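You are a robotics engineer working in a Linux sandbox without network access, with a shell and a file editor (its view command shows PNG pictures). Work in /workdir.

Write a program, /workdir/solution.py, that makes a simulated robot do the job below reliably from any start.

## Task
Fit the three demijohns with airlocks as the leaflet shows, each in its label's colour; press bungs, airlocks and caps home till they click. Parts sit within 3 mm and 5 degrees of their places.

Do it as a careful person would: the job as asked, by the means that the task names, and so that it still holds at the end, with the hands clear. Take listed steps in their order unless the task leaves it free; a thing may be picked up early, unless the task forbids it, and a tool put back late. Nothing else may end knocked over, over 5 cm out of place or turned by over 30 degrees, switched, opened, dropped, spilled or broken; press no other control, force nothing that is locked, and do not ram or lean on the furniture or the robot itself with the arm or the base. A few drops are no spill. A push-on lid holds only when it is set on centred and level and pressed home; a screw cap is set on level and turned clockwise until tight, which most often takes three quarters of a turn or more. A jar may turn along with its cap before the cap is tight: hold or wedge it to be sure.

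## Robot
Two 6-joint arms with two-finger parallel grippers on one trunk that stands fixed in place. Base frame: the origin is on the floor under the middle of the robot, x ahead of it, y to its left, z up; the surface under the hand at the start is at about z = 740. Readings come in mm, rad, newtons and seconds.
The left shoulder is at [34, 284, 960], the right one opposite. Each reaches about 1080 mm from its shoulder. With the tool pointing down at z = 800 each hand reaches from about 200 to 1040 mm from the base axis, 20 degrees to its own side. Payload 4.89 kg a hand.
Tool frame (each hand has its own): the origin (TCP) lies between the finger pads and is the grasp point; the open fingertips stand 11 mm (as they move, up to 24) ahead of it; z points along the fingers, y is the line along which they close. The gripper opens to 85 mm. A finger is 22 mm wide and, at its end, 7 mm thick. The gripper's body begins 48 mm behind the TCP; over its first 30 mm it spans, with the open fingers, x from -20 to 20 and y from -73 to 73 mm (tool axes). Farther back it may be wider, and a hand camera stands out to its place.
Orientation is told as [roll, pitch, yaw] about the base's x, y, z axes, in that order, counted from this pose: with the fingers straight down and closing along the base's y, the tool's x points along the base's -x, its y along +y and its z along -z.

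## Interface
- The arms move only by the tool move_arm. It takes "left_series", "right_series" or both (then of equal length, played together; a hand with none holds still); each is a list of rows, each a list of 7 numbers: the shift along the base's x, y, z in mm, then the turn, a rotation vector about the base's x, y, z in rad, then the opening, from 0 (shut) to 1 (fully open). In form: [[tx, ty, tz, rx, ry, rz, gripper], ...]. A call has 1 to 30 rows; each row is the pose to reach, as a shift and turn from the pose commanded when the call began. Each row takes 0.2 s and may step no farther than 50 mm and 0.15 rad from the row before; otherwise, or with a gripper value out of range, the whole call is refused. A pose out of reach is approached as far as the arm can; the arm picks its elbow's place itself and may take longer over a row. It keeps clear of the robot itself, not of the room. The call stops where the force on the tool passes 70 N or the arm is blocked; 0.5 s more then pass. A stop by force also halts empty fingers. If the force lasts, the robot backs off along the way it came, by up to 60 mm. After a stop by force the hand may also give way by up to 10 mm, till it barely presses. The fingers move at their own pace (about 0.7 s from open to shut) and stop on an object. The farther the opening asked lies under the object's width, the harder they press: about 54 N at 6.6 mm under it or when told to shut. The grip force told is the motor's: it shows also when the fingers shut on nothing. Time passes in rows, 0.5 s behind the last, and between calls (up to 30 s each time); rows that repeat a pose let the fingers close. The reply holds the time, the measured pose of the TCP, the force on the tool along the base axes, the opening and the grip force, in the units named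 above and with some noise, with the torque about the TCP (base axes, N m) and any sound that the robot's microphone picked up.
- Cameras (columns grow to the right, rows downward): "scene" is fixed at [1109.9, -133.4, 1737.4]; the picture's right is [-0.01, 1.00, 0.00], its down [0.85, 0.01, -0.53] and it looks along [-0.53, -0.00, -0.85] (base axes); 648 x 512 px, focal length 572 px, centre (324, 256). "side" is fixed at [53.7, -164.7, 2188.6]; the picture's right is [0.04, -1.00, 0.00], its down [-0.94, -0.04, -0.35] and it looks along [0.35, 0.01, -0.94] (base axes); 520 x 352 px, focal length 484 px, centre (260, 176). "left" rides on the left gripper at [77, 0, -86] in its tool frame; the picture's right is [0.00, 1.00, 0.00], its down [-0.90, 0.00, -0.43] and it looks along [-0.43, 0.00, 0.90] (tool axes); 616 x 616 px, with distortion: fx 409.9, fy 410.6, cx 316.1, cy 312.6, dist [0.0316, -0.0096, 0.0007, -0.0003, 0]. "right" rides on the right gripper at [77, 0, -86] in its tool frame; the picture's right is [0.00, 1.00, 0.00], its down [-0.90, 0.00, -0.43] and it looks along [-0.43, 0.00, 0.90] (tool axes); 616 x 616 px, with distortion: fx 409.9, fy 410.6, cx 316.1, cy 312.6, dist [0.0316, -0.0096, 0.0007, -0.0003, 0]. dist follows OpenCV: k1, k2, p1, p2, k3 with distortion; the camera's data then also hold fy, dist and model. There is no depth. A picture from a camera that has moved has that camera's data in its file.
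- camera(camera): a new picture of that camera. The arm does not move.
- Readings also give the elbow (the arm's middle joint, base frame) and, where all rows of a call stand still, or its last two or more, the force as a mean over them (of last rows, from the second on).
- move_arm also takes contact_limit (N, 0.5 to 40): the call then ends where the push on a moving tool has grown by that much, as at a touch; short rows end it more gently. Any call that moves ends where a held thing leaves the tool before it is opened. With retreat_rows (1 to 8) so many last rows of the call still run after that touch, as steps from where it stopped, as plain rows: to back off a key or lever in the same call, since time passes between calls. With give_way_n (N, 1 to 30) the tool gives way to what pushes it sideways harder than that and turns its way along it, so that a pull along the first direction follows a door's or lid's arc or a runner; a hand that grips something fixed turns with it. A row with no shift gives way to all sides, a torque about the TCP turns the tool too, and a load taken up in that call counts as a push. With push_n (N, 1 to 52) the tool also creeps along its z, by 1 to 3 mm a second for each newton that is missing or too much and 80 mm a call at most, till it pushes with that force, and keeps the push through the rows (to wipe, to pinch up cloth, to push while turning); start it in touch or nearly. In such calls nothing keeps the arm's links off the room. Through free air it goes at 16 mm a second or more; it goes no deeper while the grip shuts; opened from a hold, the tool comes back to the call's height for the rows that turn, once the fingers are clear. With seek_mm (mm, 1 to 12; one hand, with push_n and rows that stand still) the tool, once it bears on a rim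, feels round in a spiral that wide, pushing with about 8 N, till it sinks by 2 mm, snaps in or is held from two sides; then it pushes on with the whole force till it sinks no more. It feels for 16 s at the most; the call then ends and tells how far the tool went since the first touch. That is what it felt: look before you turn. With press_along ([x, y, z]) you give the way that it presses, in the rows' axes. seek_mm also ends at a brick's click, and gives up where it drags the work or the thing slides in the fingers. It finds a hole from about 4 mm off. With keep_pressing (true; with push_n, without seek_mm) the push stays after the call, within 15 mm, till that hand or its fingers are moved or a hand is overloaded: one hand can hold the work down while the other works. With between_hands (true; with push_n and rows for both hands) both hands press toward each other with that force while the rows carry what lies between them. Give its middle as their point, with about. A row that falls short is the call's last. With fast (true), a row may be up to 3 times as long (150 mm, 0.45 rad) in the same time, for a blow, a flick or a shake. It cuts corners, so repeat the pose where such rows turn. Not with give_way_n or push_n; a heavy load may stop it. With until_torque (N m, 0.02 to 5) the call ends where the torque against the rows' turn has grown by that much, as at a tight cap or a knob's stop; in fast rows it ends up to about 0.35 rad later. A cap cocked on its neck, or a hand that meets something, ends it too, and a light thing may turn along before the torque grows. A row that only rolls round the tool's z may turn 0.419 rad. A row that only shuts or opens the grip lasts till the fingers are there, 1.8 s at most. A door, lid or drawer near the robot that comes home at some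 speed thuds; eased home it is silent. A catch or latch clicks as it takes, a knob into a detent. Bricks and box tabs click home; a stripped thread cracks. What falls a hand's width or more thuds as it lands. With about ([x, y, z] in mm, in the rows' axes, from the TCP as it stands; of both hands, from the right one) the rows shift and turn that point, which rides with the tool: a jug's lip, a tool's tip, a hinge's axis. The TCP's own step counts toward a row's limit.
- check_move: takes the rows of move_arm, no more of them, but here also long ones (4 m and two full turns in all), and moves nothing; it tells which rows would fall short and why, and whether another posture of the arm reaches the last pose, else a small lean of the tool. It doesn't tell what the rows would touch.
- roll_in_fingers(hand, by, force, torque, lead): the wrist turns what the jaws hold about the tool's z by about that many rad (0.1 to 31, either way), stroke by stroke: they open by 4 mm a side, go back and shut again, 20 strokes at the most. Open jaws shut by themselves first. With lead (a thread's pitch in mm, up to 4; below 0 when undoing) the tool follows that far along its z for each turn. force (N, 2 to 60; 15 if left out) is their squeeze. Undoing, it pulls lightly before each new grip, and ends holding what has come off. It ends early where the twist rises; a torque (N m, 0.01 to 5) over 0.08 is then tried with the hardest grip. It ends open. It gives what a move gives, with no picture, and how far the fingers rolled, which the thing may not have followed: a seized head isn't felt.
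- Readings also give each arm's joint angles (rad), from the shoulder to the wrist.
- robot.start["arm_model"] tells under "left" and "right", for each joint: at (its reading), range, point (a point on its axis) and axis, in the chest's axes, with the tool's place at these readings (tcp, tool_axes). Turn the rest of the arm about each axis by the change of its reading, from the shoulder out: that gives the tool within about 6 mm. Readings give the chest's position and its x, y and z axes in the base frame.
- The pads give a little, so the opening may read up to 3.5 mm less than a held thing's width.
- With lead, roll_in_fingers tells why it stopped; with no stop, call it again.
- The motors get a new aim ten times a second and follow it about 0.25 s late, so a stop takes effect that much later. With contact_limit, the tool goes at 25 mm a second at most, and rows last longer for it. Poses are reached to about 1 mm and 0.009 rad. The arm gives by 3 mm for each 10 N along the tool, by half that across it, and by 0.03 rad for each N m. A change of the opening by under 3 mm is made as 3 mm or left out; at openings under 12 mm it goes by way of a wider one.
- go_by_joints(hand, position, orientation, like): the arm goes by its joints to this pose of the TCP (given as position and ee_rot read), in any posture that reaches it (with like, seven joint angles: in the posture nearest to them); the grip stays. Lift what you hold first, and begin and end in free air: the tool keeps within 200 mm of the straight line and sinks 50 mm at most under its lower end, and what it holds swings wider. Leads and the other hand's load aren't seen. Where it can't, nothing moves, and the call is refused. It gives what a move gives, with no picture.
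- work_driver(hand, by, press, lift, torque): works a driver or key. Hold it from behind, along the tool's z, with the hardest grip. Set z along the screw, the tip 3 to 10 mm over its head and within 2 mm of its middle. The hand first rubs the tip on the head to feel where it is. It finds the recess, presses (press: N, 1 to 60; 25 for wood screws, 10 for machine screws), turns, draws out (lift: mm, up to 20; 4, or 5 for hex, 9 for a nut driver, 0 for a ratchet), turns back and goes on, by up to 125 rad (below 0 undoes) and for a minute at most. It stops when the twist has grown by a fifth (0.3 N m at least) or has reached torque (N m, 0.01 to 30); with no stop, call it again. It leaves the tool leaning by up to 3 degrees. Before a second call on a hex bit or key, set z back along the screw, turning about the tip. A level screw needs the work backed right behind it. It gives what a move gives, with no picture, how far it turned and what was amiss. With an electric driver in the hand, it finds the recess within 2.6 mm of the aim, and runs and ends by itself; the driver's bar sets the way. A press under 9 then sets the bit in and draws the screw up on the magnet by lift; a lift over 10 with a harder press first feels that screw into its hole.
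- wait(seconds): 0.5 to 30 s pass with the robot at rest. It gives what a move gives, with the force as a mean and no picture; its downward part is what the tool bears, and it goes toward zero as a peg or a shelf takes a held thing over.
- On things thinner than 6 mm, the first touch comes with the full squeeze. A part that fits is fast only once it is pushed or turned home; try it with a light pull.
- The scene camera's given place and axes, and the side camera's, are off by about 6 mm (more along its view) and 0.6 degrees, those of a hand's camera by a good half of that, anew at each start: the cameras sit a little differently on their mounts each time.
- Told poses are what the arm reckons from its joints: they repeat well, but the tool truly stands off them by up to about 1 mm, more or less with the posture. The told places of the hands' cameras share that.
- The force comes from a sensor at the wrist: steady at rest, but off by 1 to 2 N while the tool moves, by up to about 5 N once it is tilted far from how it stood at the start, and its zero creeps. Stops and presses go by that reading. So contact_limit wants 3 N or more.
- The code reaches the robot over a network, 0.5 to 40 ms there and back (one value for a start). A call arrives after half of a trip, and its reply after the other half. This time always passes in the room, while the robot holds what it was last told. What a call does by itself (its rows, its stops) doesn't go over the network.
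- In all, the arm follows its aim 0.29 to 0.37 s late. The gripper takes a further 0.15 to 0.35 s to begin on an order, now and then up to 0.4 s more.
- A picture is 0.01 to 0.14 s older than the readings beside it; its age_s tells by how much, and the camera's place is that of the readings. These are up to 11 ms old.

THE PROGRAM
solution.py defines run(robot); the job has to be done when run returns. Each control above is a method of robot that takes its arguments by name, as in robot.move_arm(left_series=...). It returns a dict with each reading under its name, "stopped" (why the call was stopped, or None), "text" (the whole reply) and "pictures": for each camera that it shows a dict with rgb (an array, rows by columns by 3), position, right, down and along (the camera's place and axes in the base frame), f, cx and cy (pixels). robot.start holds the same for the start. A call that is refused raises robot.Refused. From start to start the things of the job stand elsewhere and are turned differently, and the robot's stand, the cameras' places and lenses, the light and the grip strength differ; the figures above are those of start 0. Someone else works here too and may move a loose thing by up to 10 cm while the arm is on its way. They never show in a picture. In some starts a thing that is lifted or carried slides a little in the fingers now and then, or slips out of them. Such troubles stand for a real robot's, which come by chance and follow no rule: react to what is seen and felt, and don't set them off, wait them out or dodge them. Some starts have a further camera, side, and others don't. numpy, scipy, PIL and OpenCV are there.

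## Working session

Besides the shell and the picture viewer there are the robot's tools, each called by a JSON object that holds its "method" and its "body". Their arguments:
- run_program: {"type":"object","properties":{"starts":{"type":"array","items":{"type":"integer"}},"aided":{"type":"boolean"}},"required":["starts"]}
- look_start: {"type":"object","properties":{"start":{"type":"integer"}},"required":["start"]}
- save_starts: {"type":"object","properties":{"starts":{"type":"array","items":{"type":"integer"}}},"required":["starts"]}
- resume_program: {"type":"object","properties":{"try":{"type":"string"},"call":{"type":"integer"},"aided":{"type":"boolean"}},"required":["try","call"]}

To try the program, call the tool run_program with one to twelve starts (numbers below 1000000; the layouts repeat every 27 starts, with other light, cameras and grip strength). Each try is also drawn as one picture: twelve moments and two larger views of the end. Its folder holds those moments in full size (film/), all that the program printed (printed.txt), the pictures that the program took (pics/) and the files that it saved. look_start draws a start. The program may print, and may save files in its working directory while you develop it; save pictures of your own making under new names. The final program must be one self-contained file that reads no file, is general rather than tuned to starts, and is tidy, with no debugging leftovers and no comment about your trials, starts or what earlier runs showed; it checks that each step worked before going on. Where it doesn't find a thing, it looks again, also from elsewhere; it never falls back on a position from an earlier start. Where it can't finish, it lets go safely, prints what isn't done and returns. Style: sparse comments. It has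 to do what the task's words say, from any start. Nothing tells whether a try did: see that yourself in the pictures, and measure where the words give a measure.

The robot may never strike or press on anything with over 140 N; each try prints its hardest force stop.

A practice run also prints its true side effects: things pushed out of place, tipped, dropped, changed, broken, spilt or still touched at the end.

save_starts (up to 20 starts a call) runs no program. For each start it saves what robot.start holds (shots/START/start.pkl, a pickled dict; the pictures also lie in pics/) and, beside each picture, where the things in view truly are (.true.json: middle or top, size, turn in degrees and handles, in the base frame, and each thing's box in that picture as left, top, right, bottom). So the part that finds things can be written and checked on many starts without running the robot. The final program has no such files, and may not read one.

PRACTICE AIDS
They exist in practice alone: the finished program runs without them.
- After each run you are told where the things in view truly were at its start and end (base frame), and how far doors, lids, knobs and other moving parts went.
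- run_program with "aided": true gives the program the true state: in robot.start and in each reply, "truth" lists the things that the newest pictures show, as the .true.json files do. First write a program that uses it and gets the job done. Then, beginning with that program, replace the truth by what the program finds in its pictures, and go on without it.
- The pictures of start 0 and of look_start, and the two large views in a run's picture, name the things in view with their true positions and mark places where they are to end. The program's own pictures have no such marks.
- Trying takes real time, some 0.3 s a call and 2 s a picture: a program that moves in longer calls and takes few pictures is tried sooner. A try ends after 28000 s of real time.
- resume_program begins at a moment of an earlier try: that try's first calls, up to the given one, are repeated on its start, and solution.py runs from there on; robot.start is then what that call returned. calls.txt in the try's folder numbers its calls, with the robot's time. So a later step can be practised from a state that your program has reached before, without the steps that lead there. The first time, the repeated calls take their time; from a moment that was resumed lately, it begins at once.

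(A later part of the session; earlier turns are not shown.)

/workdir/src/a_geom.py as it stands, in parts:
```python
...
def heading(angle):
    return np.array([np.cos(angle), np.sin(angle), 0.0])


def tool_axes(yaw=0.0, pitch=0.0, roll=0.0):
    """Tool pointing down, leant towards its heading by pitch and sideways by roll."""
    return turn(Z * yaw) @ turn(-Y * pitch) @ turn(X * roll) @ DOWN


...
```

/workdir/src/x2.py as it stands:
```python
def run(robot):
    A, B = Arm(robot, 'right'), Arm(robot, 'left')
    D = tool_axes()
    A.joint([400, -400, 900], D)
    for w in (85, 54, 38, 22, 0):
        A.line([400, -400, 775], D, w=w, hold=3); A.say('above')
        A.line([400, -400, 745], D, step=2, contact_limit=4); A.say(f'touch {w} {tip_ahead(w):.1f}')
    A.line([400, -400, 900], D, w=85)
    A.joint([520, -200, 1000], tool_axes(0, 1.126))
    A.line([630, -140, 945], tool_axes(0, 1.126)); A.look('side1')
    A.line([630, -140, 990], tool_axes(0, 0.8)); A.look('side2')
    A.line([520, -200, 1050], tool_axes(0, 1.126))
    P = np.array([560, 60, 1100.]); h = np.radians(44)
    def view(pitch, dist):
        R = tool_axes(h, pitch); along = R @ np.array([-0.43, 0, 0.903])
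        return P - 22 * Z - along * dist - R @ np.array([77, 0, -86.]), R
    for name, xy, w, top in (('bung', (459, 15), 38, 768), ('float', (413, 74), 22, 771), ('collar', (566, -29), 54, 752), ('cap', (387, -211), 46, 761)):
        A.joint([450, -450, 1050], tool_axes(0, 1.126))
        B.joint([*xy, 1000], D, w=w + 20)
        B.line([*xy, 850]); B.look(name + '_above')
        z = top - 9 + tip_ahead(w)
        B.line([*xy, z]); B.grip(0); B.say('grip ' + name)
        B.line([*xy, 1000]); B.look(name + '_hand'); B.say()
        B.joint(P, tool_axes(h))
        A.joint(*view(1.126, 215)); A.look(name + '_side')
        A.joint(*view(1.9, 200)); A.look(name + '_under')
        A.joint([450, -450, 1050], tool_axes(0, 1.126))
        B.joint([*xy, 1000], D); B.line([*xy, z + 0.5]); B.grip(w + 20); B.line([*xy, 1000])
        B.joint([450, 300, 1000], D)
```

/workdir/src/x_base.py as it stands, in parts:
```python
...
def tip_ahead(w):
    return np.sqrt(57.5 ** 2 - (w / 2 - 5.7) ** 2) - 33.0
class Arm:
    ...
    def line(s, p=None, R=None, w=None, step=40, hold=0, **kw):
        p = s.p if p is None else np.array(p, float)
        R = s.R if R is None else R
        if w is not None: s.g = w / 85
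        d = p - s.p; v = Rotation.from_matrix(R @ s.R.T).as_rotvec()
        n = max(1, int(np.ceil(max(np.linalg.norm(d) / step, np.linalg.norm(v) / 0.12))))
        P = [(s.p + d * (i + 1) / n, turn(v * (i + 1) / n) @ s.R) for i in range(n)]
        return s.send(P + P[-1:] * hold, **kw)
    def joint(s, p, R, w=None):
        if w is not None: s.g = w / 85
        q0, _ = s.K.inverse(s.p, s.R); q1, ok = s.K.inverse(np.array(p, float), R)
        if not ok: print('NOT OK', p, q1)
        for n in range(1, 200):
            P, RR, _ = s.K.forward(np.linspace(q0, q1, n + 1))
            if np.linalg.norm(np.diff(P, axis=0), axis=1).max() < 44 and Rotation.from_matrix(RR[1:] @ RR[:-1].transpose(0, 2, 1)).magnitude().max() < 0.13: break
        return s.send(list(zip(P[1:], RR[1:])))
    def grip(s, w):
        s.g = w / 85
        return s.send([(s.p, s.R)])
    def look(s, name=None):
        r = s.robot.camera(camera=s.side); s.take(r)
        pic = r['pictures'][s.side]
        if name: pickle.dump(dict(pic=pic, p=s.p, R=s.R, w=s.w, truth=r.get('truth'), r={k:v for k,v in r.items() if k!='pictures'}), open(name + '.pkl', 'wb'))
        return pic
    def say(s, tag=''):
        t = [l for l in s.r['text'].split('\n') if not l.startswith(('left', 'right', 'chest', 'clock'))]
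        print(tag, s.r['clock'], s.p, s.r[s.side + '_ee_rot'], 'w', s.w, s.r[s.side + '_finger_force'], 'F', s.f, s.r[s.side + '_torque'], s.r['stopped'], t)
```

{"method": "run_program", "body": {"starts": [0], "aided": true}}

```text
start 0: the program crashed; ended at 28 s after 15 calls; force stops 0; side effects: none; picture: runs/004_start0/film.png
truly, at the start (base frame, mm): red neck collar middle [566.0, -29.0, 746.0], turned -90.0 degrees; bell float middle [467.0, -51.0, 755.0], turned 118.0 degrees; yellow neck collar middle [790.0, -106.0, 746.0], turned -110.0 degrees; bell float middle [413.0, 74.0, 755.0], turned -44.0 degrees; blue neck collar middle [622.0, 290.0, 746.0], turned 112.0 degrees; bell float middle [623.0, -352.0, 755.0], turned 97.0 degrees; red bung middle [686.0, 120.0, 754.0], turned 135.0 degrees; red airlock middle [834.0, -229.0, 759.0], turned -160.0 degrees; red dust cap middle [520.0, -213.0, 750.0], turned 154.0 degrees; yellow bung middle [867.0, 89.0, 754.0], turned 144.0 degrees; yellow airlock middle [841.0, -313.0, 759.0], turned -11.0 degrees; yellow dust cap middle [532.0, -574.0, 750.0], turned 56.0 degrees; blue bung middle [459.0, 15.0, 754.0], turned -114.0 degrees; blue airlock middle [572.0, -435.0, 759.0], turned -101.0 degrees; blue dust cap middle [387.0, -211.0, 750.0], turned -5.0 degrees; demijohn stand middle [670.0, -140.0, 827.0], turned -90.0 degrees
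truly, at the end (base frame, mm): red neck collar middle [566.0, -29.0, 746.0], turned -90.0 degrees; bell float middle [467.0, -51.0, 755.0], turned 118.0 degrees; yellow neck collar middle [790.0, -106.0, 746.0], turned -110.0 degrees; bell float middle [413.0, 74.0, 755.0], turned -44.0 degrees; blue neck collar middle [622.0, 290.0, 746.0], turned 112.0 degrees; bell float middle [623.0, -352.0, 755.0], turned 97.0 degrees; red bung middle [686.0, 120.0, 754.0], turned 135.0 degrees; red airlock middle [834.0, -229.0, 759.0], turned -160.0 degrees; red dust cap middle [520.0, -213.0, 750.0], turned 154.0 degrees; yellow bung middle [867.0, 89.0, 754.0], turned 144.0 degrees; yellow airlock middle [841.0, -313.0, 759.0], turned -11.0 degrees; yellow dust cap middle [532.0, -574.0, 750.0], turned 56.0 degrees; blue bung middle [459.0, 15.0, 754.0], turned -114.0 degrees; blue airlock middle [572.0, -435.0, 759.0], turned -101.0 degrees; blue dust cap middle [387.0, -211.0, 750.0], turned -5.0 degrees; demijohn stand middle [670.0, -140.0, 827.0], turned -90.0 degrees
right hand): the force on the tool changed by as much as was asked; the commanded pose now lies on the row's line, as far along as the tool got"]
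above 13.4 [ 400.1 -400.1  774.6] [0.0, 0.0, 0.0] w 38.5 0.0 F [ 0.3  0.4 -0.1] [-0.06, 0.05, 0.0] None []
touch 38 22.9 15.7 [ 400.3 -400.1  762.5] [0.0, 0.0, 0.0] w 38.5 0.0 F [-0.6  0.5 -0.3] [-0.09, -0.07, 0.01] stopped in row 8 (right hand): the force on the tool changed by as much as was asked; the commanded pose now lies on the row's line, as far along as the tool got ["stopped in row 8 (right hand): the force on the tool changed by as much as was asked; the commanded pose now lies on the row's line, as far along as the tool got"]
above 17.1 [ 400.2 -400.   774.4] [0.0, 0.0, 0.0] w 22.6 0.1 F [-0.4 -0.2  0. ] [0.03, -0.06, 0.0] None []
touch 22 24.3 19.2 [ 399.7 -400.1  763.8] [0.0, 0.0, 0.0] w 22.6 0.0 F [-0.4  0.2  0.4] [-0.04, -0.05, 0.0] stopped in row 8 (right hand): the force on the tool changed by as much as was asked; the commanded pose now lies on the row's line, as far along as the tool got ["stopped in row 8 (right hand): the force on the tool changed by as much as was asked; the commanded pose now lies on the row's line, as far along as the tool got"]
above 20.6 [ 399.5 -400.1  774.6] [0.0, 0.0, 0.0] w 0.0 39.4 F [ 0.2 -0.3 -0.7] [0.05, 0.04, 0.01] None []
touch 0 24.2 22.7 [ 400.8 -400.1  763.7] [0.0, 0.002, 0.0] w 0.0 40.1 F [ 0.  -0.4  0.1] [0.04, 0.01, 0.02] stopped in row 8 (right hand): the force on the tool changed by as much as was asked; the commanded pose now lies on the row's line, as far along as the tool got ["stopped in row 8 (right hand): the force on the tool changed by as much as was asked; the commanded pose now lies on the row's line, as far along as the tool got"]
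Traceback (most recent call last):
  File "solution.py", line 158, in run
    A.line([630, -140, 945], tool_axes(0, 1.126)); A.look('side1')
                                                   ~~~~~~^^^^^^^^^
  File "solution.py", line 142, in look
    r = s.robot.camera(camera=s.side); s.take(r)
                                       ~~~~~~^^^
  File "solution.py", line 111, in take
    s.p = np.array(r[s.side + '_position'], float)
                   ~^^^^^^^^^^^^^^^^^^^^^^
KeyError: 'right_position'
```

```bash
cd /workdir; head -5 runs/004_start0/printed.txt | cut -c1-150; sed -i 's/r = s.robot.camera(camera=s.side); s.take(r)/r = s.robot.camera(camera=s.side)/; s/, s.r\[.stopped.\], t)/, t)/' src/x_base.py; python3 - <<'E'
s=open('/workdir/src/x2.py').read()
a=s.index("    for w in (85"); b=s.index("    A.line([400, -400, 900], D, w=85)")
open('/workdir/src/x2.py','w').write(s[:a]+s[b:])
E
cat src/a_geom.py src/x_base.py src/x2.py > solution.py
```

```text
above 4.5 [ 400.3 -400.4  775.2] [0.0, 0.0, 0.0] w 85.1 0.2 F [-0.2  0.  -0.2] [0.0, -0.03, 0.02] None []
touch 85 11.2 8.1 [ 400.8 -400.4  750.5] [0.0, 0.0, 0.0] w 85.1 0.2 F [-0.1 -0.1  0.3] [0.01, -0.03, 0.03] stopped in row 15 (right hand): the force o
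above 9.5 [ 398.9 -400.   775.4] [0.0, 0.0, 0.0] w 54.4 0.1 F [-0.5 -0.2 -0.5] [0.03, -0.06, 0.0] None []
touch 54 20.4 12.0 [ 399.8 -399.9  759.9] [0.0, 0.0, 0.0] w 54.4 0.1 F [-0.2 -0.1  0.5] [0.01, -0.05, 0.02] stopped in row 10 (right hand): the force 
above 13.4 [ 400.1 -400.1  774.6] [0.0, 0.0, 0.0] w 38.5 0.0 F [ 0.3  0.4 -0.1] [-0.06, 0.05, 0.0] None []
```

{"method": "run_program", "body": {"starts": [0], "aided": true}}

```text
start 0: the program ran to its end; ended at 136 s after 84 calls; force stops 0; side effects: none; picture: runs/005_start0/film.png
truly, at the start (base frame, mm): red neck collar middle [566.0, -29.0, 746.0], turned -90.0 degrees; bell float middle [467.0, -51.0, 755.0], turned 118.0 degrees; yellow neck collar middle [790.0, -106.0, 746.0], turned -110.0 degrees; bell float middle [413.0, 74.0, 755.0], turned -44.0 degrees; blue neck collar middle [622.0, 290.0, 746.0], turned 112.0 degrees; bell float middle [623.0, -352.0, 755.0], turned 97.0 degrees; red bung middle [686.0, 120.0, 754.0], turned 135.0 degrees; red airlock middle [834.0, -229.0, 759.0], turned -160.0 degrees; red dust cap middle [520.0, -213.0, 750.0], turned 154.0 degrees; yellow bung middle [867.0, 89.0, 754.0], turned 144.0 degrees; yellow airlock middle [841.0, -313.0, 759.0], turned -11.0 degrees; yellow dust cap middle [532.0, -574.0, 750.0], turned 56.0 degrees; blue bung middle [459.0, 15.0, 754.0], turned -114.0 degrees; blue airlock middle [572.0, -435.0, 759.0], turned -101.0 degrees; blue dust cap middle [387.0, -211.0, 750.0], turned -5.0 degrees; demijohn stand middle [670.0, -140.0, 827.0], turned -90.0 degrees
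truly, at the end (base frame, mm): red neck collar middle [566.0, -29.0, 746.0], turned -91.0 degrees; bell float middle [467.0, -51.0, 755.0], turned 118.0 degrees; yellow neck collar middle [790.0, -106.0, 746.0], turned -110.0 degrees; bell float middle [416.0, 157.0, 755.0], turned -46.0 degrees; blue neck collar middle [622.0, 290.0, 746.0], turned 112.0 degrees; bell float middle [623.0, -352.0, 755.0], turned 97.0 degrees; red bung middle [686.0, 120.0, 754.0], turned 135.0 degrees; red airlock middle [834.0, -229.0, 759.0], turned -160.0 degrees; red dust cap middle [520.0, -213.0, 750.0], turned 154.0 degrees; yellow bung middle [867.0, 89.0, 754.0], turned 144.0 degrees; yellow airlock middle [841.0, -313.0, 759.0], turned -11.0 degrees; yellow dust cap middle [532.0, -574.0, 750.0], turned 56.0 degrees; blue bung middle [459.0, 15.0, 754.0], turned -114.0 degrees; blue airlock middle [572.0, -435.0, 759.0], turned -101.0 degrees; blue dust cap middle [387.0, -210.0, 750.0], turned -5.0 degrees; airlock holder middle [720.0, -460.0, 754.0], turned -90.0 degrees
NOT OK [450, -450, 1050] [-1.05150064 -0.83161905  2.83484587  0.80555697  0.90059178 -0.64523847]
grip bung 18.8 [459.2  15.3 783.2] [-0.002, -0.003, 0.0] w 30.3 53.8 F [-0.2 -0.3  3. ] [0.01, -0.07, 0.01] []
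 20.6 [458.3  15.2 999.1] [0.0, -0.002, 0.0] w 30.3 53.9 F [-0.1 -0.6 -0.3] [0.08, -0.02, -0.01] []
NOT OK [ 4.97697705e+02 -1.64626959e-01  1.03890011e+03] [0.39956803 0.81646274 2.12599849 1.92183214 0.34772964 0.12414704]
NOT OK [450, -450, 1050] [-1.05150064 -0.83161905  2.83484587  0.80555697  0.90059178 -0.64523847]
NOT OK [450, -450, 1050] [-1.05150064 -0.83161905  2.83484587  0.80555697  0.90059178 -0.64523847]
grip float 48.0 [413.2  74.2 785.7] [0.0, 0.0, -0.002] w 0.0 41.7 F [-0.7  0.1  0.6] [-0.03, -0.1, 0.0] []
 49.8 [ 412.    73.7 1000.3] [0.0, -0.002, -0.002] w 0.0 41.7 F [ 0.  -0.4 -0.5] [0.04, -0.01, -0.01] []
NOT OK [ 4.97697705e+02 -1.64626959e-01  1.03890011e+03] [0.39956803 0.81646274 2.12599849 1.92183214 0.34772964 0.12414704]
NOT OK [450, -450, 1050] [-1.05150064 -0.83161905  2.83484587  0.80555697  0.90059178 -0.64523847]
NOT OK [450, -450, 1050] [-1.05150064 -0.83161905  2.83484587  0.80555697  0.90059178 -0.64523847]
grip collar 78.3 [565.1 -28.7 763.3] [0.002, -0.012, 0.007] w 54.0 53.3 F [-3.   0.1  2.6] [-0.01, -0.15, -0.02] []
 80.1 [ 566.4  -28.7 1000.3] [0.003, 0.005, 0.005] w 54.0 53.7 F [ 0.3 -0.3 -0.5] [0.04, 0.04, -0.02] []
NOT OK [ 4.97697705e+02 -1.64626959e-01  1.03890011e+03] [0.39956803 0.81646274 2.12599849 1.92183214 0.34772964 0.12414704]
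NOT OK [450, -450, 1050] [-1.05150064 -0.83161905  2.83484587  0.80555697  0.90059178 -0.64523847]
NOT OK [450, -450, 1050] [-1.05150064 -0.83161905  2.83484587  0.80555697  0.90059178 -0.64523847]
grip cap 110.7 [ 387.2 -211.1  773.6] [0.005, 0.002, 0.007] w 45.1 53.5 F [ 0.3 -0.2  0.3] [0.03, 0.05, -0.01] []
 112.5 [ 386.6 -210.3 1000.6] [0.005, 0.002, 0.007] w 45.1 53.6 F [-0.3  0.  -0.2] [-0.01, -0.06, -0.01] []
NOT OK [ 4.97697705e+02 -1.64626959e-01  1.03890011e+03] [0.39956803 0.81646274 2.12599849 1.92183214 0.34772964 0.12414704]
NOT OK [450, -450, 1050] [-1.05150064 -0.83161905  2.83484587  0.80555697  0.90059178 -0.64523847]
```

```bash
cd /workdir; cat > tmp/show.py <<'E'
import pickle,cv2,numpy as np,sys
run=sys.argv[1]; cols=int(sys.argv[2]); sc=float(sys.argv[3]); L=[]
for n in sys.argv[4:]:
    crop=None
    if ':' in n: n,c=n.split(':'); crop=[int(v) for v in c.split(',')]
    im=pickle.load(open(f'{run}/{n}.pkl','rb'))['pic']['rgb'][...,::-1]
    if crop: im=im[crop[1]:crop[1]+crop[2],crop[0]:crop[0]+crop[2]]
    im=cv2.resize(im,(int(616*sc),)*2,interpolation=cv2.INTER_CUBIC); cv2.putText(im,n,(5,20),0,0.6,(0,255,0),2); L.append(im)
while len(L)%cols: L.append(L[0]*0)
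cv2.imwrite('tmp/a.jpg',np.vstack([np.hstack(L[i:i+cols]) for i in range(0,len(L),cols)]),[1,92])
E
python3 tmp/show.py runs/005_start0 3 0.85 side1 side2 bung_above bung_hand bung_side bung_under collar_hand cap_hand cap_under
```

```text
(no output)
```

View /workdir/tmp/a.jpg

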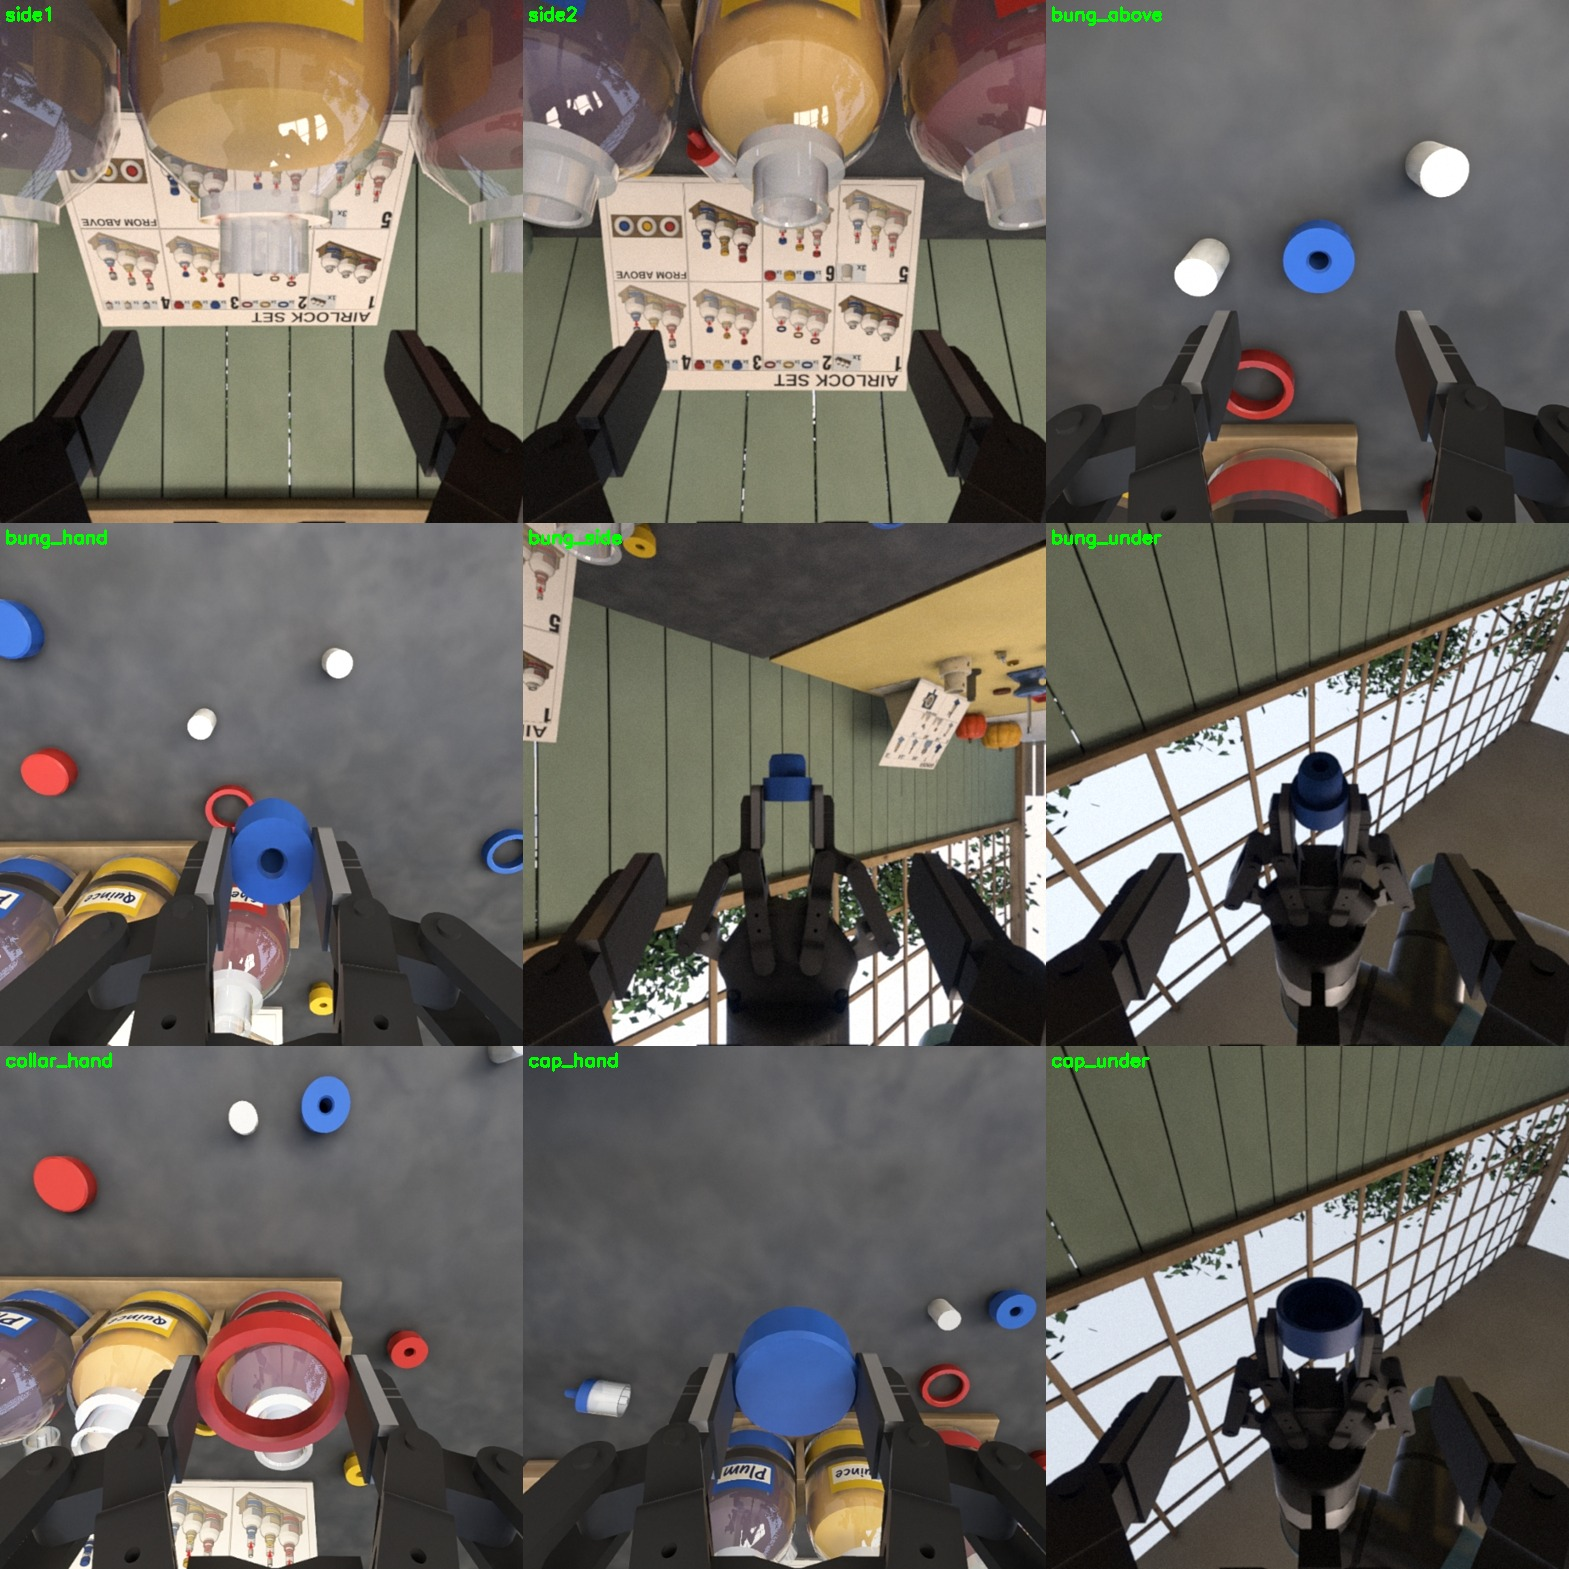

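```bash
cd /workdir; python3 tmp/show.py runs/005_start0 3 0.8 side1:210,170,200 side2:210,110,200 bung_side:262,250,100 bung_under:262,260,120 cap_under:255,260,130 collar_side:245,230,140 && cp tmp/a.jpg tmp/b.jpg; python3 tmp/show.py runs/003_start0 3 0.8 neck1:220,230,190 lock1:220,230,190 leaf1:40,20,220
```

```text
(no output)
```

View /workdir/tmp/b.jpg

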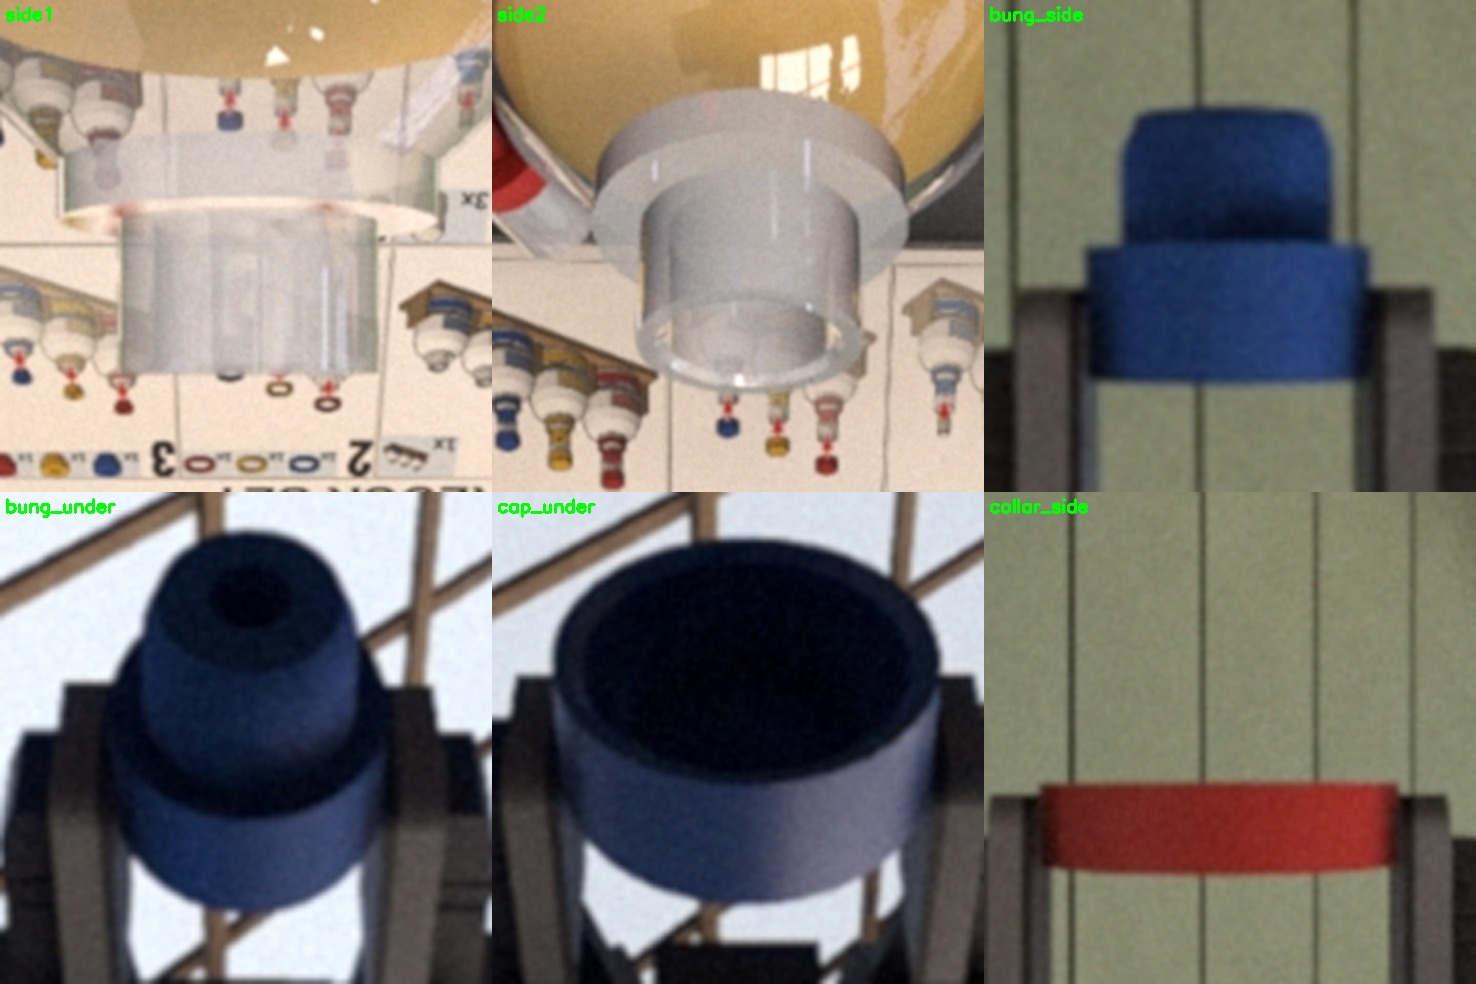

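View /workdir/tmp/a.jpg

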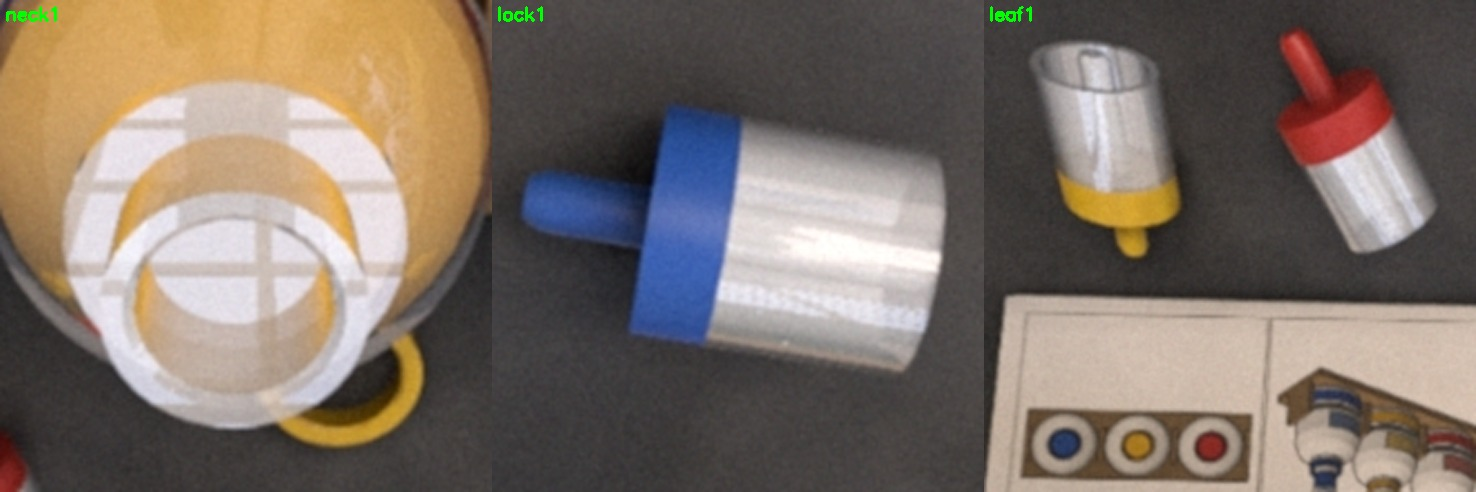

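```bash
cd /workdir; cat > src/x3.py <<'E'
def run(robot):
    A, B = Arm(robot, 'right'), Arm(robot, 'left')
    D = tool_axes()
    B.joint([400, 450, 1100], D)
    J = np.array([670., -20, 0])
    def where(name, near=None):
        A.look('tmp')
        T = pickle.load(open('tmp.pkl', 'rb'))['truth']
        c = [t for t in T if t['name'] == name]
        if near is not None: c.sort(key=lambda t: np.linalg.norm(np.array(t['centre'][:2]) - near[:2]))
        print('  truth', c[:1]); return c[0] if c else None
    def pick(name, xy, w, top, depth, sq, yaw=0):
        R = tool_axes(yaw)
        A.joint([*xy, 1040], R, w=w + 16)
        A.line([*xy, 860]); xy = where(name, np.array(xy))['centre'][:2]
        A.line([*xy, 860])
        A.line([*xy, top - depth + tip_ahead(w)], R); A.grip(w - sq); A.say('grip ' + name)
        A.line([*xy, 1060]); A.say('lifted')
        A.joint(J + Z * 1060, D)
    def down(z0, z1, tag):
        A.line(J + Z * z0, D); A.line(J + Z * z0, D); A.look(tag + '_hover'); A.say('hover')
        A.line(J + Z * z1, D, step=2, contact_limit=4); A.say('touch')
    pick('red neck collar', (566, -29), 54, 752, 10, 3)
    down(918 + 2 + 20.4, 905, 'collar'); A.grip(70); A.line(J + Z * 990); A.look('collar_done'); where('red neck collar')
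    A.line(J + Z * 1040)
    pick('red bung', (686, 120), 38, 768, 10, 4)
    down(918 + 18 + 23, 930, 'bung')
    for f in (10, 20, 30, 40, 50):
        A.line(hold=4, push_n=f); A.say(f'push {f}')
        if 'click' in A.r['text']: break
    A.grip(56); A.line(J + Z * 1000); A.look('bung_done'); where('red bung')
    A.line(J + Z * 1060)
    t = where('red airlock'); c = np.array([834, -229, 759.]); yaw = np.radians(-160 + 180)
    g = c + heading(yaw) * 8; R = tool_axes(yaw)
    A.joint([*g[:2], 1060], R, w=54); A.line([*g[:2], 860]); A.look('lock_above'); where('red airlock')
    A.line([*g[:2], 767]); A.grip(30); A.say('grip lock'); A.line([*g[:2], 1040]); A.look('lock_hand')
    H = tool_axes(0.4, np.pi / 2)
    A.joint([600, -100, 1060], H)
    P = J - heading(0.4) * 8
    A.line(P + Z * 1000, H); A.line(P + Z * 976, H); A.line(P + Z * 976, H); A.look('lock_hover'); A.say('hover')
    A.line(P + Z * 940, H, step=2, contact_limit=4); A.say('touch')
    for f in (10, 20, 30, 40, 50):
        A.line(hold=4, push_n=f, press_along=[0, 0, -1]); A.say(f'push {f}')
        if 'click' in A.r['text']: break
    A.grip(60); A.line(A.p - heading(0.4) * 60); A.look('lock_done'); where('red airlock')
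    A.line(A.p + Z * 80)
    A.joint([467, -51, 1060], D)
    pick('bell float', (467, -51), 22, 771, 8, 3)
    down(980 + 23 + 24, 975, 'float'); A.grip(32); A.line(J + Z * 1060); A.look('float_done'); where('bell float', J)
    pick('red dust cap', (520, -213), 46, 761, 14, 6)
    down(995 + 7 + 22, 975, 'cap')
    for f in (10, 20, 30, 40, 50):
        A.line(hold=4, push_n=f); A.say(f'push {f}')
        if 'click' in A.r['text']: break
    A.grip(62); A.line(J + Z * 1060); A.look('cap_done'); where('red dust cap')
    A.joint([560, -60, 1030], tool_axes(0.4, 1.126)); A.line([600, -50, 975]); A.look('all_done')
E
cat src/a_geom.py src/x_base.py src/x3.py > solution.py; python3 -c "
import pickle
print([t for t in pickle.load(open('runs/005_start0/float_above.pkl','rb'))['truth'] if 'float' in t['name']])"
```

```text
[{'name': 'bell float', 'centre': [467.0, -51.0, 755.0], 'size': [22.0, 22.0, 31.0], 'yaw': 118.0, 'tilt': 0, 'foot_top_z': [740.0, 771.0]}, {'name': 'bell float', 'centre': [413.0, 74.0, 755.0], 'size': [22.0, 22.0, 31.0], 'yaw': -44.0, 'tilt': 0, 'foot_top_z': [740.0, 771.0]}, {'name': 'bell float', 'centre': [623.0, -352.0, 755.0], 'size': [22.0, 22.0, 31.0], 'yaw': 97.0, 'tilt': 0, 'foot_top_z': [740.0, 771.0]}]
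```

{"method": "run_program", "body": {"starts": [0], "aided": true}}

```text
start 0: the program ran to its end; ended at 142 s after 106 calls; force stops 0; side effects: al lock0 is still touched; picture: runs/006_start0/film.png
truly, at the start (base frame, mm): red neck collar middle [566.0, -29.0, 746.0], turned -90.0 degrees; bell float middle [467.0, -51.0, 755.0], turned 118.0 degrees; yellow neck collar middle [790.0, -106.0, 746.0], turned -110.0 degrees; bell float middle [413.0, 74.0, 755.0], turned -44.0 degrees; blue neck collar middle [622.0, 290.0, 746.0], turned 112.0 degrees; bell float middle [623.0, -352.0, 755.0], turned 97.0 degrees; red bung middle [686.0, 120.0, 754.0], turned 135.0 degrees; red airlock middle [834.0, -229.0, 759.0], turned -160.0 degrees; red dust cap middle [520.0, -213.0, 750.0], turned 154.0 degrees; yellow bung middle [867.0, 89.0, 754.0], turned 144.0 degrees; yellow airlock middle [841.0, -313.0, 759.0], turned -11.0 degrees; yellow dust cap middle [532.0, -574.0, 750.0], turned 56.0 degrees; blue bung middle [459.0, 15.0, 754.0], turned -114.0 degrees; blue airlock middle [572.0, -435.0, 759.0], turned -101.0 degrees; blue dust cap middle [387.0, -211.0, 750.0], turned -5.0 degrees; demijohn stand middle [670.0, -140.0, 827.0], turned -90.0 degrees
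truly, at the end (base frame, mm): red neck collar middle [617.0, -16.0, 898.0], turned -80.0 degrees; bell float middle [807.0, -34.0, 751.0], turned 87.0 degrees; yellow neck collar middle [790.0, -106.0, 746.0], turned -110.0 degrees; bell float middle [413.0, 74.0, 755.0], turned -44.0 degrees; blue neck collar middle [622.0, 290.0, 746.0], turned 112.0 degrees; bell float middle [623.0, -352.0, 755.0], turned 97.0 degrees; red bung middle [616.0, -17.0, 914.0], turned 142.0 degrees; red airlock middle [617.0, -17.0, 942.0], turned -151.0 degrees; red dust cap middle [760.0, -18.0, 750.0], turned 7.0 degrees; yellow bung middle [867.0, 89.0, 754.0], turned 144.0 degrees; yellow airlock middle [841.0, -313.0, 759.0], turned -11.0 degrees; yellow dust cap middle [532.0, -574.0, 750.0], turned 56.0 degrees; blue bung middle [459.0, 15.0, 754.0], turned -114.0 degrees; blue airlock middle [572.0, -435.0, 759.0], turned -101.0 degrees; blue dust cap middle [387.0, -211.0, 750.0], turned -5.0 degrees; demijohn stand middle [636.0, -135.0, 827.0], turned -81.0 degrees
0.4] [2.87, -1.548, -2.476] w 37.7 52.5 F [ 1.5  2.9 28.7] [0.06, -0.1, -0.45] []
push 40 77.6 [662.7 -23.4 949.3] [3.084, -1.55, -2.691] w 37.7 52.4 F [ 1.8  3.7 41. ] [-0.17, 0.06, -0.54] ['heard: snap']
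push 50 79.2 [662.6 -23.4 949.1] [3.044, -1.541, -2.651] w 37.7 52.5 F [ 2.5  4.2 48.2] [-0.06, -0.02, -0.57] []
  truth [{'name': 'red airlock', 'centre': [670.0, -20.0, 942.0], 'size': [38.0, 38.0, 68.0], 'yaw': -158.0, 'tilt': 0, 'foot_top_z': [908.0, 976.0]}]
  truth [{'name': 'bell float', 'centre': [467.0, -51.0, 755.0], 'size': [22.0, 22.0, 31.0], 'yaw': 118.0, 'tilt': 0, 'foot_top_z': [740.0, 771.0]}]
grip bell float 92.9 [466.5 -51.3 787.2] [0.004, -0.003, 0.005] w 22.6 19.3 F [-0.2  0.  -0.2] [0.0, -0.02, 0.02] []
lifted 95.0 [ 466.7  -51.2 1060.2] [0.004, -0.003, 0.005] w 22.6 19.8 F [-0.1  0.2 -0.7] [-0.04, -0.02, 0.0] []
hover 98.2 [ 670.3  -20.1 1026.7] [-0.002, 0.007, -0.004] w 22.6 19.6 F [-0.1 -0.4 -0.3] [0.04, -0.02, 0.02] []
touch 104.1 [670.3 -19.5 975.1] [0.007, 0.0, 0.006] w 22.6 19.4 F [ 0.1  0.6 -0.2] [-0.09, 0.03, 0.02] []
  truth [{'name': 'bell float', 'centre': [807.0, -34.0, 751.0], 'size': [22.0, 22.0, 31.0], 'yaw': 87.0, 'tilt': 90, 'foot_top_z': [736.0, 766.0]}]
  truth [{'name': 'red dust cap', 'centre': [520.0, -213.0, 750.0], 'size': [46.0, 46.0, 21.0], 'yaw': 154.0, 'tilt': 0, 'foot_top_z': [740.0, 761.0]}]
grip red dust cap 114.3 [ 520.1 -212.8  769. ] [-0.002, 0.0, 0.0] w 45.5 31.8 F [ 0.2  0.2 -0.1] [-0.04, 0.04, 0.0] []
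lifted 116.6 [ 519.4 -212.9 1060.1] [-0.002, 0.0, 0.0] w 45.5 31.1 F [-0.1  0.4 -0.4] [-0.07, -0.01, 0.0] []
hover 121.7 [ 669.7  -19.6 1023.7] [0.007, 0.0, 0.0] w 45.5 30.4 F [-0.3 -0.2 -0.2] [0.03, -0.04, 0.01] []
touch 127.4 [670.4 -20.6 974.9] [-0.002, 0.0, 0.0] w 45.5 31.3 F [-0.1  0.2 -0.1] [-0.04, 0.0, 0.02] []
push 10 129.0 [670.6 -20.5 954.7] [-0.002, -0.002, 0.0] w 45.5 31.1 F [0.2 0.2 0.1] [-0.03, 0.02, 0.01] []
push 20 130.6 [670.6 -20.6 924.1] [-0.002, -0.002, 0.0] w 45.5 31.4 F [0.1 0.6 0. ] [-0.09, 0.02, 0.01] []
push 30 132.2 [672.9 -20.1 898.5] [0.002, -0.006, -0.002] w 45.5 31.6 F [6.1 0.6 5.3] [0.04, 0.0, -0.05] []
push 40 133.8 [671.4 -19.  882.1] [0.01, 0.019, -0.004] w 45.1 31.1 F [ 0.3  3.  28.6] [0.15, 1.06, -0.09] []
push 50 135.5 [672.  -17.9 879.1] [0.009, 0.047, -0.005] w 45.1 30.7 F [-0.3  2.1 51.2] [0.15, 2.06, -0.11] []
  truth [{'name': 'red dust cap', 'centre': [760.0, -18.0, 750.0], 'size': [46.0, 46.0, 21.0], 'yaw': 7.0, 'tilt': 180, 'foot_top_z': [740.0, 761.0]}]
```

```bash
cd /workdir; head -32 runs/006_start0/printed.txt | cut -c1-210; python3 tmp/show.py runs/006_start0 3 0.8 collar_hover collar_done bung_hover lock_hand lock_hover lock_done
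```

```text
  truth [{'name': 'red neck collar', 'centre': [566.0, -29.0, 746.0], 'size': [54.0, 54.0, 12.0], 'yaw': -90.0, 'tilt': 0, 'foot_top_z': [740.0, 752.0]}]
grip red neck collar 8.8 [564.4 -29.2 762.9] [0.002, -0.009, 0.002] w 54.0 15.7 F [-4.2 -0.2  2. ] [0.0, -0.37, 0.01] []
lifted 11.0 [ 566.6  -29.4 1059.9] [0.003, -0.002, 0.002] w 54.0 16.2 F [-0.2 -0.2 -1. ] [0.03, -0.02, 0.01] []
hover 14.9 [669.5 -19.9 940.5] [-0.002, -0.002, 0.0] w 54.0 15.9 F [-0.4 -0.3  0. ] [0.04, -0.05, 0.01] []
touch 18.5 [670.2 -19.9 914.8] [-0.002, -0.002, 0.0] w 54.0 15.9 F [-0.5 -0.6  0.8] [0.09, -0.05, 0.04] ["stopped in row 15 (right hand): the force on the tool changed by as much as was asked; the commanded pos
  truth [{'name': 'red neck collar', 'centre': [671.0, -20.0, 898.0], 'size': [54.0, 54.0, 12.0], 'yaw': -90.0, 'tilt': 0, 'foot_top_z': [892.0, 904.0]}]
  truth [{'name': 'red bung', 'centre': [686.0, 120.0, 754.0], 'size': [38.0, 38.0, 28.0], 'yaw': 135.0, 'tilt': 0, 'foot_top_z': [740.0, 768.0]}]
grip red bung 28.7 [686.  120.3 780.5] [0.0, 0.002, 0.0] w 35.1 6.7 F [-0.3  0.2  0.5] [-0.03, -0.06, 0.02] []
lifted 30.7 [ 685.5  119.7 1059.5] [0.0, 0.002, 0.0] w 35.1 7.1 F [ 0.2 -0.1 -0.2] [0.01, 0.03, 0.02] []
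hover 34.2 [669.9 -19.8 958.3] [0.0, -0.004, 0.0] w 36.6 14.6 F [ 0.3  0.4 -0.1] [-0.06, 0.04, 0.01] []
touch 36.3 [670.3 -20.1 949.7] [0.0, 0.004, 0.0] w 36.6 14.2 F [-0.1 -0.3  0. ] [0.0, -0.02, 0.01] ["stopped in row 8 (right hand): the force on the tool changed by as much as was asked; the commanded pose now 
push 10 37.9 [670.5 -20.1 946. ] [0.0, 0.002, 0.0] w 36.6 14.7 F [-1.1 -0.7  9. ] [-0.04, 0.0, 0.01] []
push 20 40.1 [670.5 -20.1 940.4] [0.0, -0.005, -0.002] w 36.6 18.6 F [ 0.1 -1.  14. ] [0.0, -0.03, 0.03] []
push 30 41.8 [670.6 -20.  936.4] [0.0, -0.009, -0.002] w 36.6 19.9 F [-2.7 -2.5 29.6] [-0.11, 0.12, -0.02] ['heard: snap']
push 40 43.4 [670.5 -20.  936.4] [0.0, -0.012, -0.002] w 36.6 19.5 F [-4.6 -3.4 41.8] [-0.45, 0.16, 0.02] []
push 50 45.0 [670.4 -20.  936.4] [0.0, -0.014, -0.002] w 36.6 19.2 F [-6.4 -4.7 49. ] [-0.16, 0.21, -0.02] []
  truth [{'name': 'red bung', 'centre': [670.0, -20.0, 914.0], 'size': [38.0, 38.0, 28.0], 'yaw': 135.0, 'tilt': 1, 'foot_top_z': [900.0, 929.0]}]
  truth [{'name': 'red airlock', 'centre': [834.0, -229.0, 759.0], 'size': [38.0, 38.0, 68.0], 'yaw': -160.0, 'tilt': 90, 'foot_top_z': [740.0, 778.0]}]
  truth [{'name': 'red airlock', 'centre': [834.0, -229.0, 759.0], 'size': [38.0, 38.0, 68.0], 'yaw': -160.0, 'tilt': 90, 'foot_top_z': [740.0, 778.0]}]
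grip lock 56.6 [ 841.2 -226.1  766.9] [-0.002, 0.003, 0.349] w 37.7 52.4 F [-0.4 -0.1  0.4] [0.0, -0.05, 0.01] []
hover 67.5 [663.  -22.6 975.7] [-1.218, -1.567, 1.622] w 37.7 52.5 F [-0.6  2.4  0.2] [0.0, 0.04, -0.43] []
touch 71.1 [662.5 -23.2 951.4] [2.634, -1.564, -2.239] w 37.7 53.2 F [-0.4  2.5  1.4] [-0.02, 0.06, -0.42] ["stopped in row 15 (right hand): the force on the tool changed by as much as was asked; the commanded 
push 10 72.7 [662.3 -23.3 951.2] [2.665, -1.562, -2.271] w 37.7 52.3 F [-0.5  2.   9.7] [-0.04, -0.06, -0.37] []
push 20 74.3 [662.  -23.4 950.9] [2.838, -1.557, -2.444] w 37.7 52.4 F [ 0.6  2.4 18.7] [-0.02, -0.07, -0.42] []
push 30 76.0 [662.  -23.4 950.4] [2.87, -1.548, -2.476] w 37.7 52.5 F [ 1.5  2.9 28.7] [0.06, -0.1, -0.45] []
push 40 77.6 [662.7 -23.4 949.3] [3.084, -1.55, -2.691] w 37.7 52.4 F [ 1.8  3.7 41. ] [-0.17, 0.06, -0.54] ['heard: snap']
push 50 79.2 [662.6 -23.4 949.1] [3.044, -1.541, -2.651] w 37.7 52.5 F [ 2.5  4.2 48.2] [-0.06, -0.02, -0.57] []
  truth [{'name': 'red airlock', 'centre': [670.0, -20.0, 942.0], 'size': [38.0, 38.0, 68.0], 'yaw': -158.0, 'tilt': 0, 'foot_top_z': [908.0, 976.0]}]
  truth [{'name': 'bell float', 'centre': [467.0, -51.0, 755.0], 'size': [22.0, 22.0, 31.0], 'yaw': 118.0, 'tilt': 0, 'foot_top_z': [740.0, 771.0]}]
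grip bell float 92.9 [466.5 -51.3 787.2] [0.004, -0.003, 0.005] w 22.6 19.3 F [-0.2  0.  -0.2] [0.0, -0.02, 0.02] []
lifted 95.0 [ 466.7  -51.2 1060.2] [0.004, -0.003, 0.005] w 22.6 19.8 F [-0.1  0.2 -0.7] [-0.04, -0.02, 0.0] []
hover 98.2 [ 670.3  -20.1 1026.7] [-0.002, 0.007, -0.004] w 22.6 19.6 F [-0.1 -0.4 -0.3] [0.04, -0.02, 0.02] []
```

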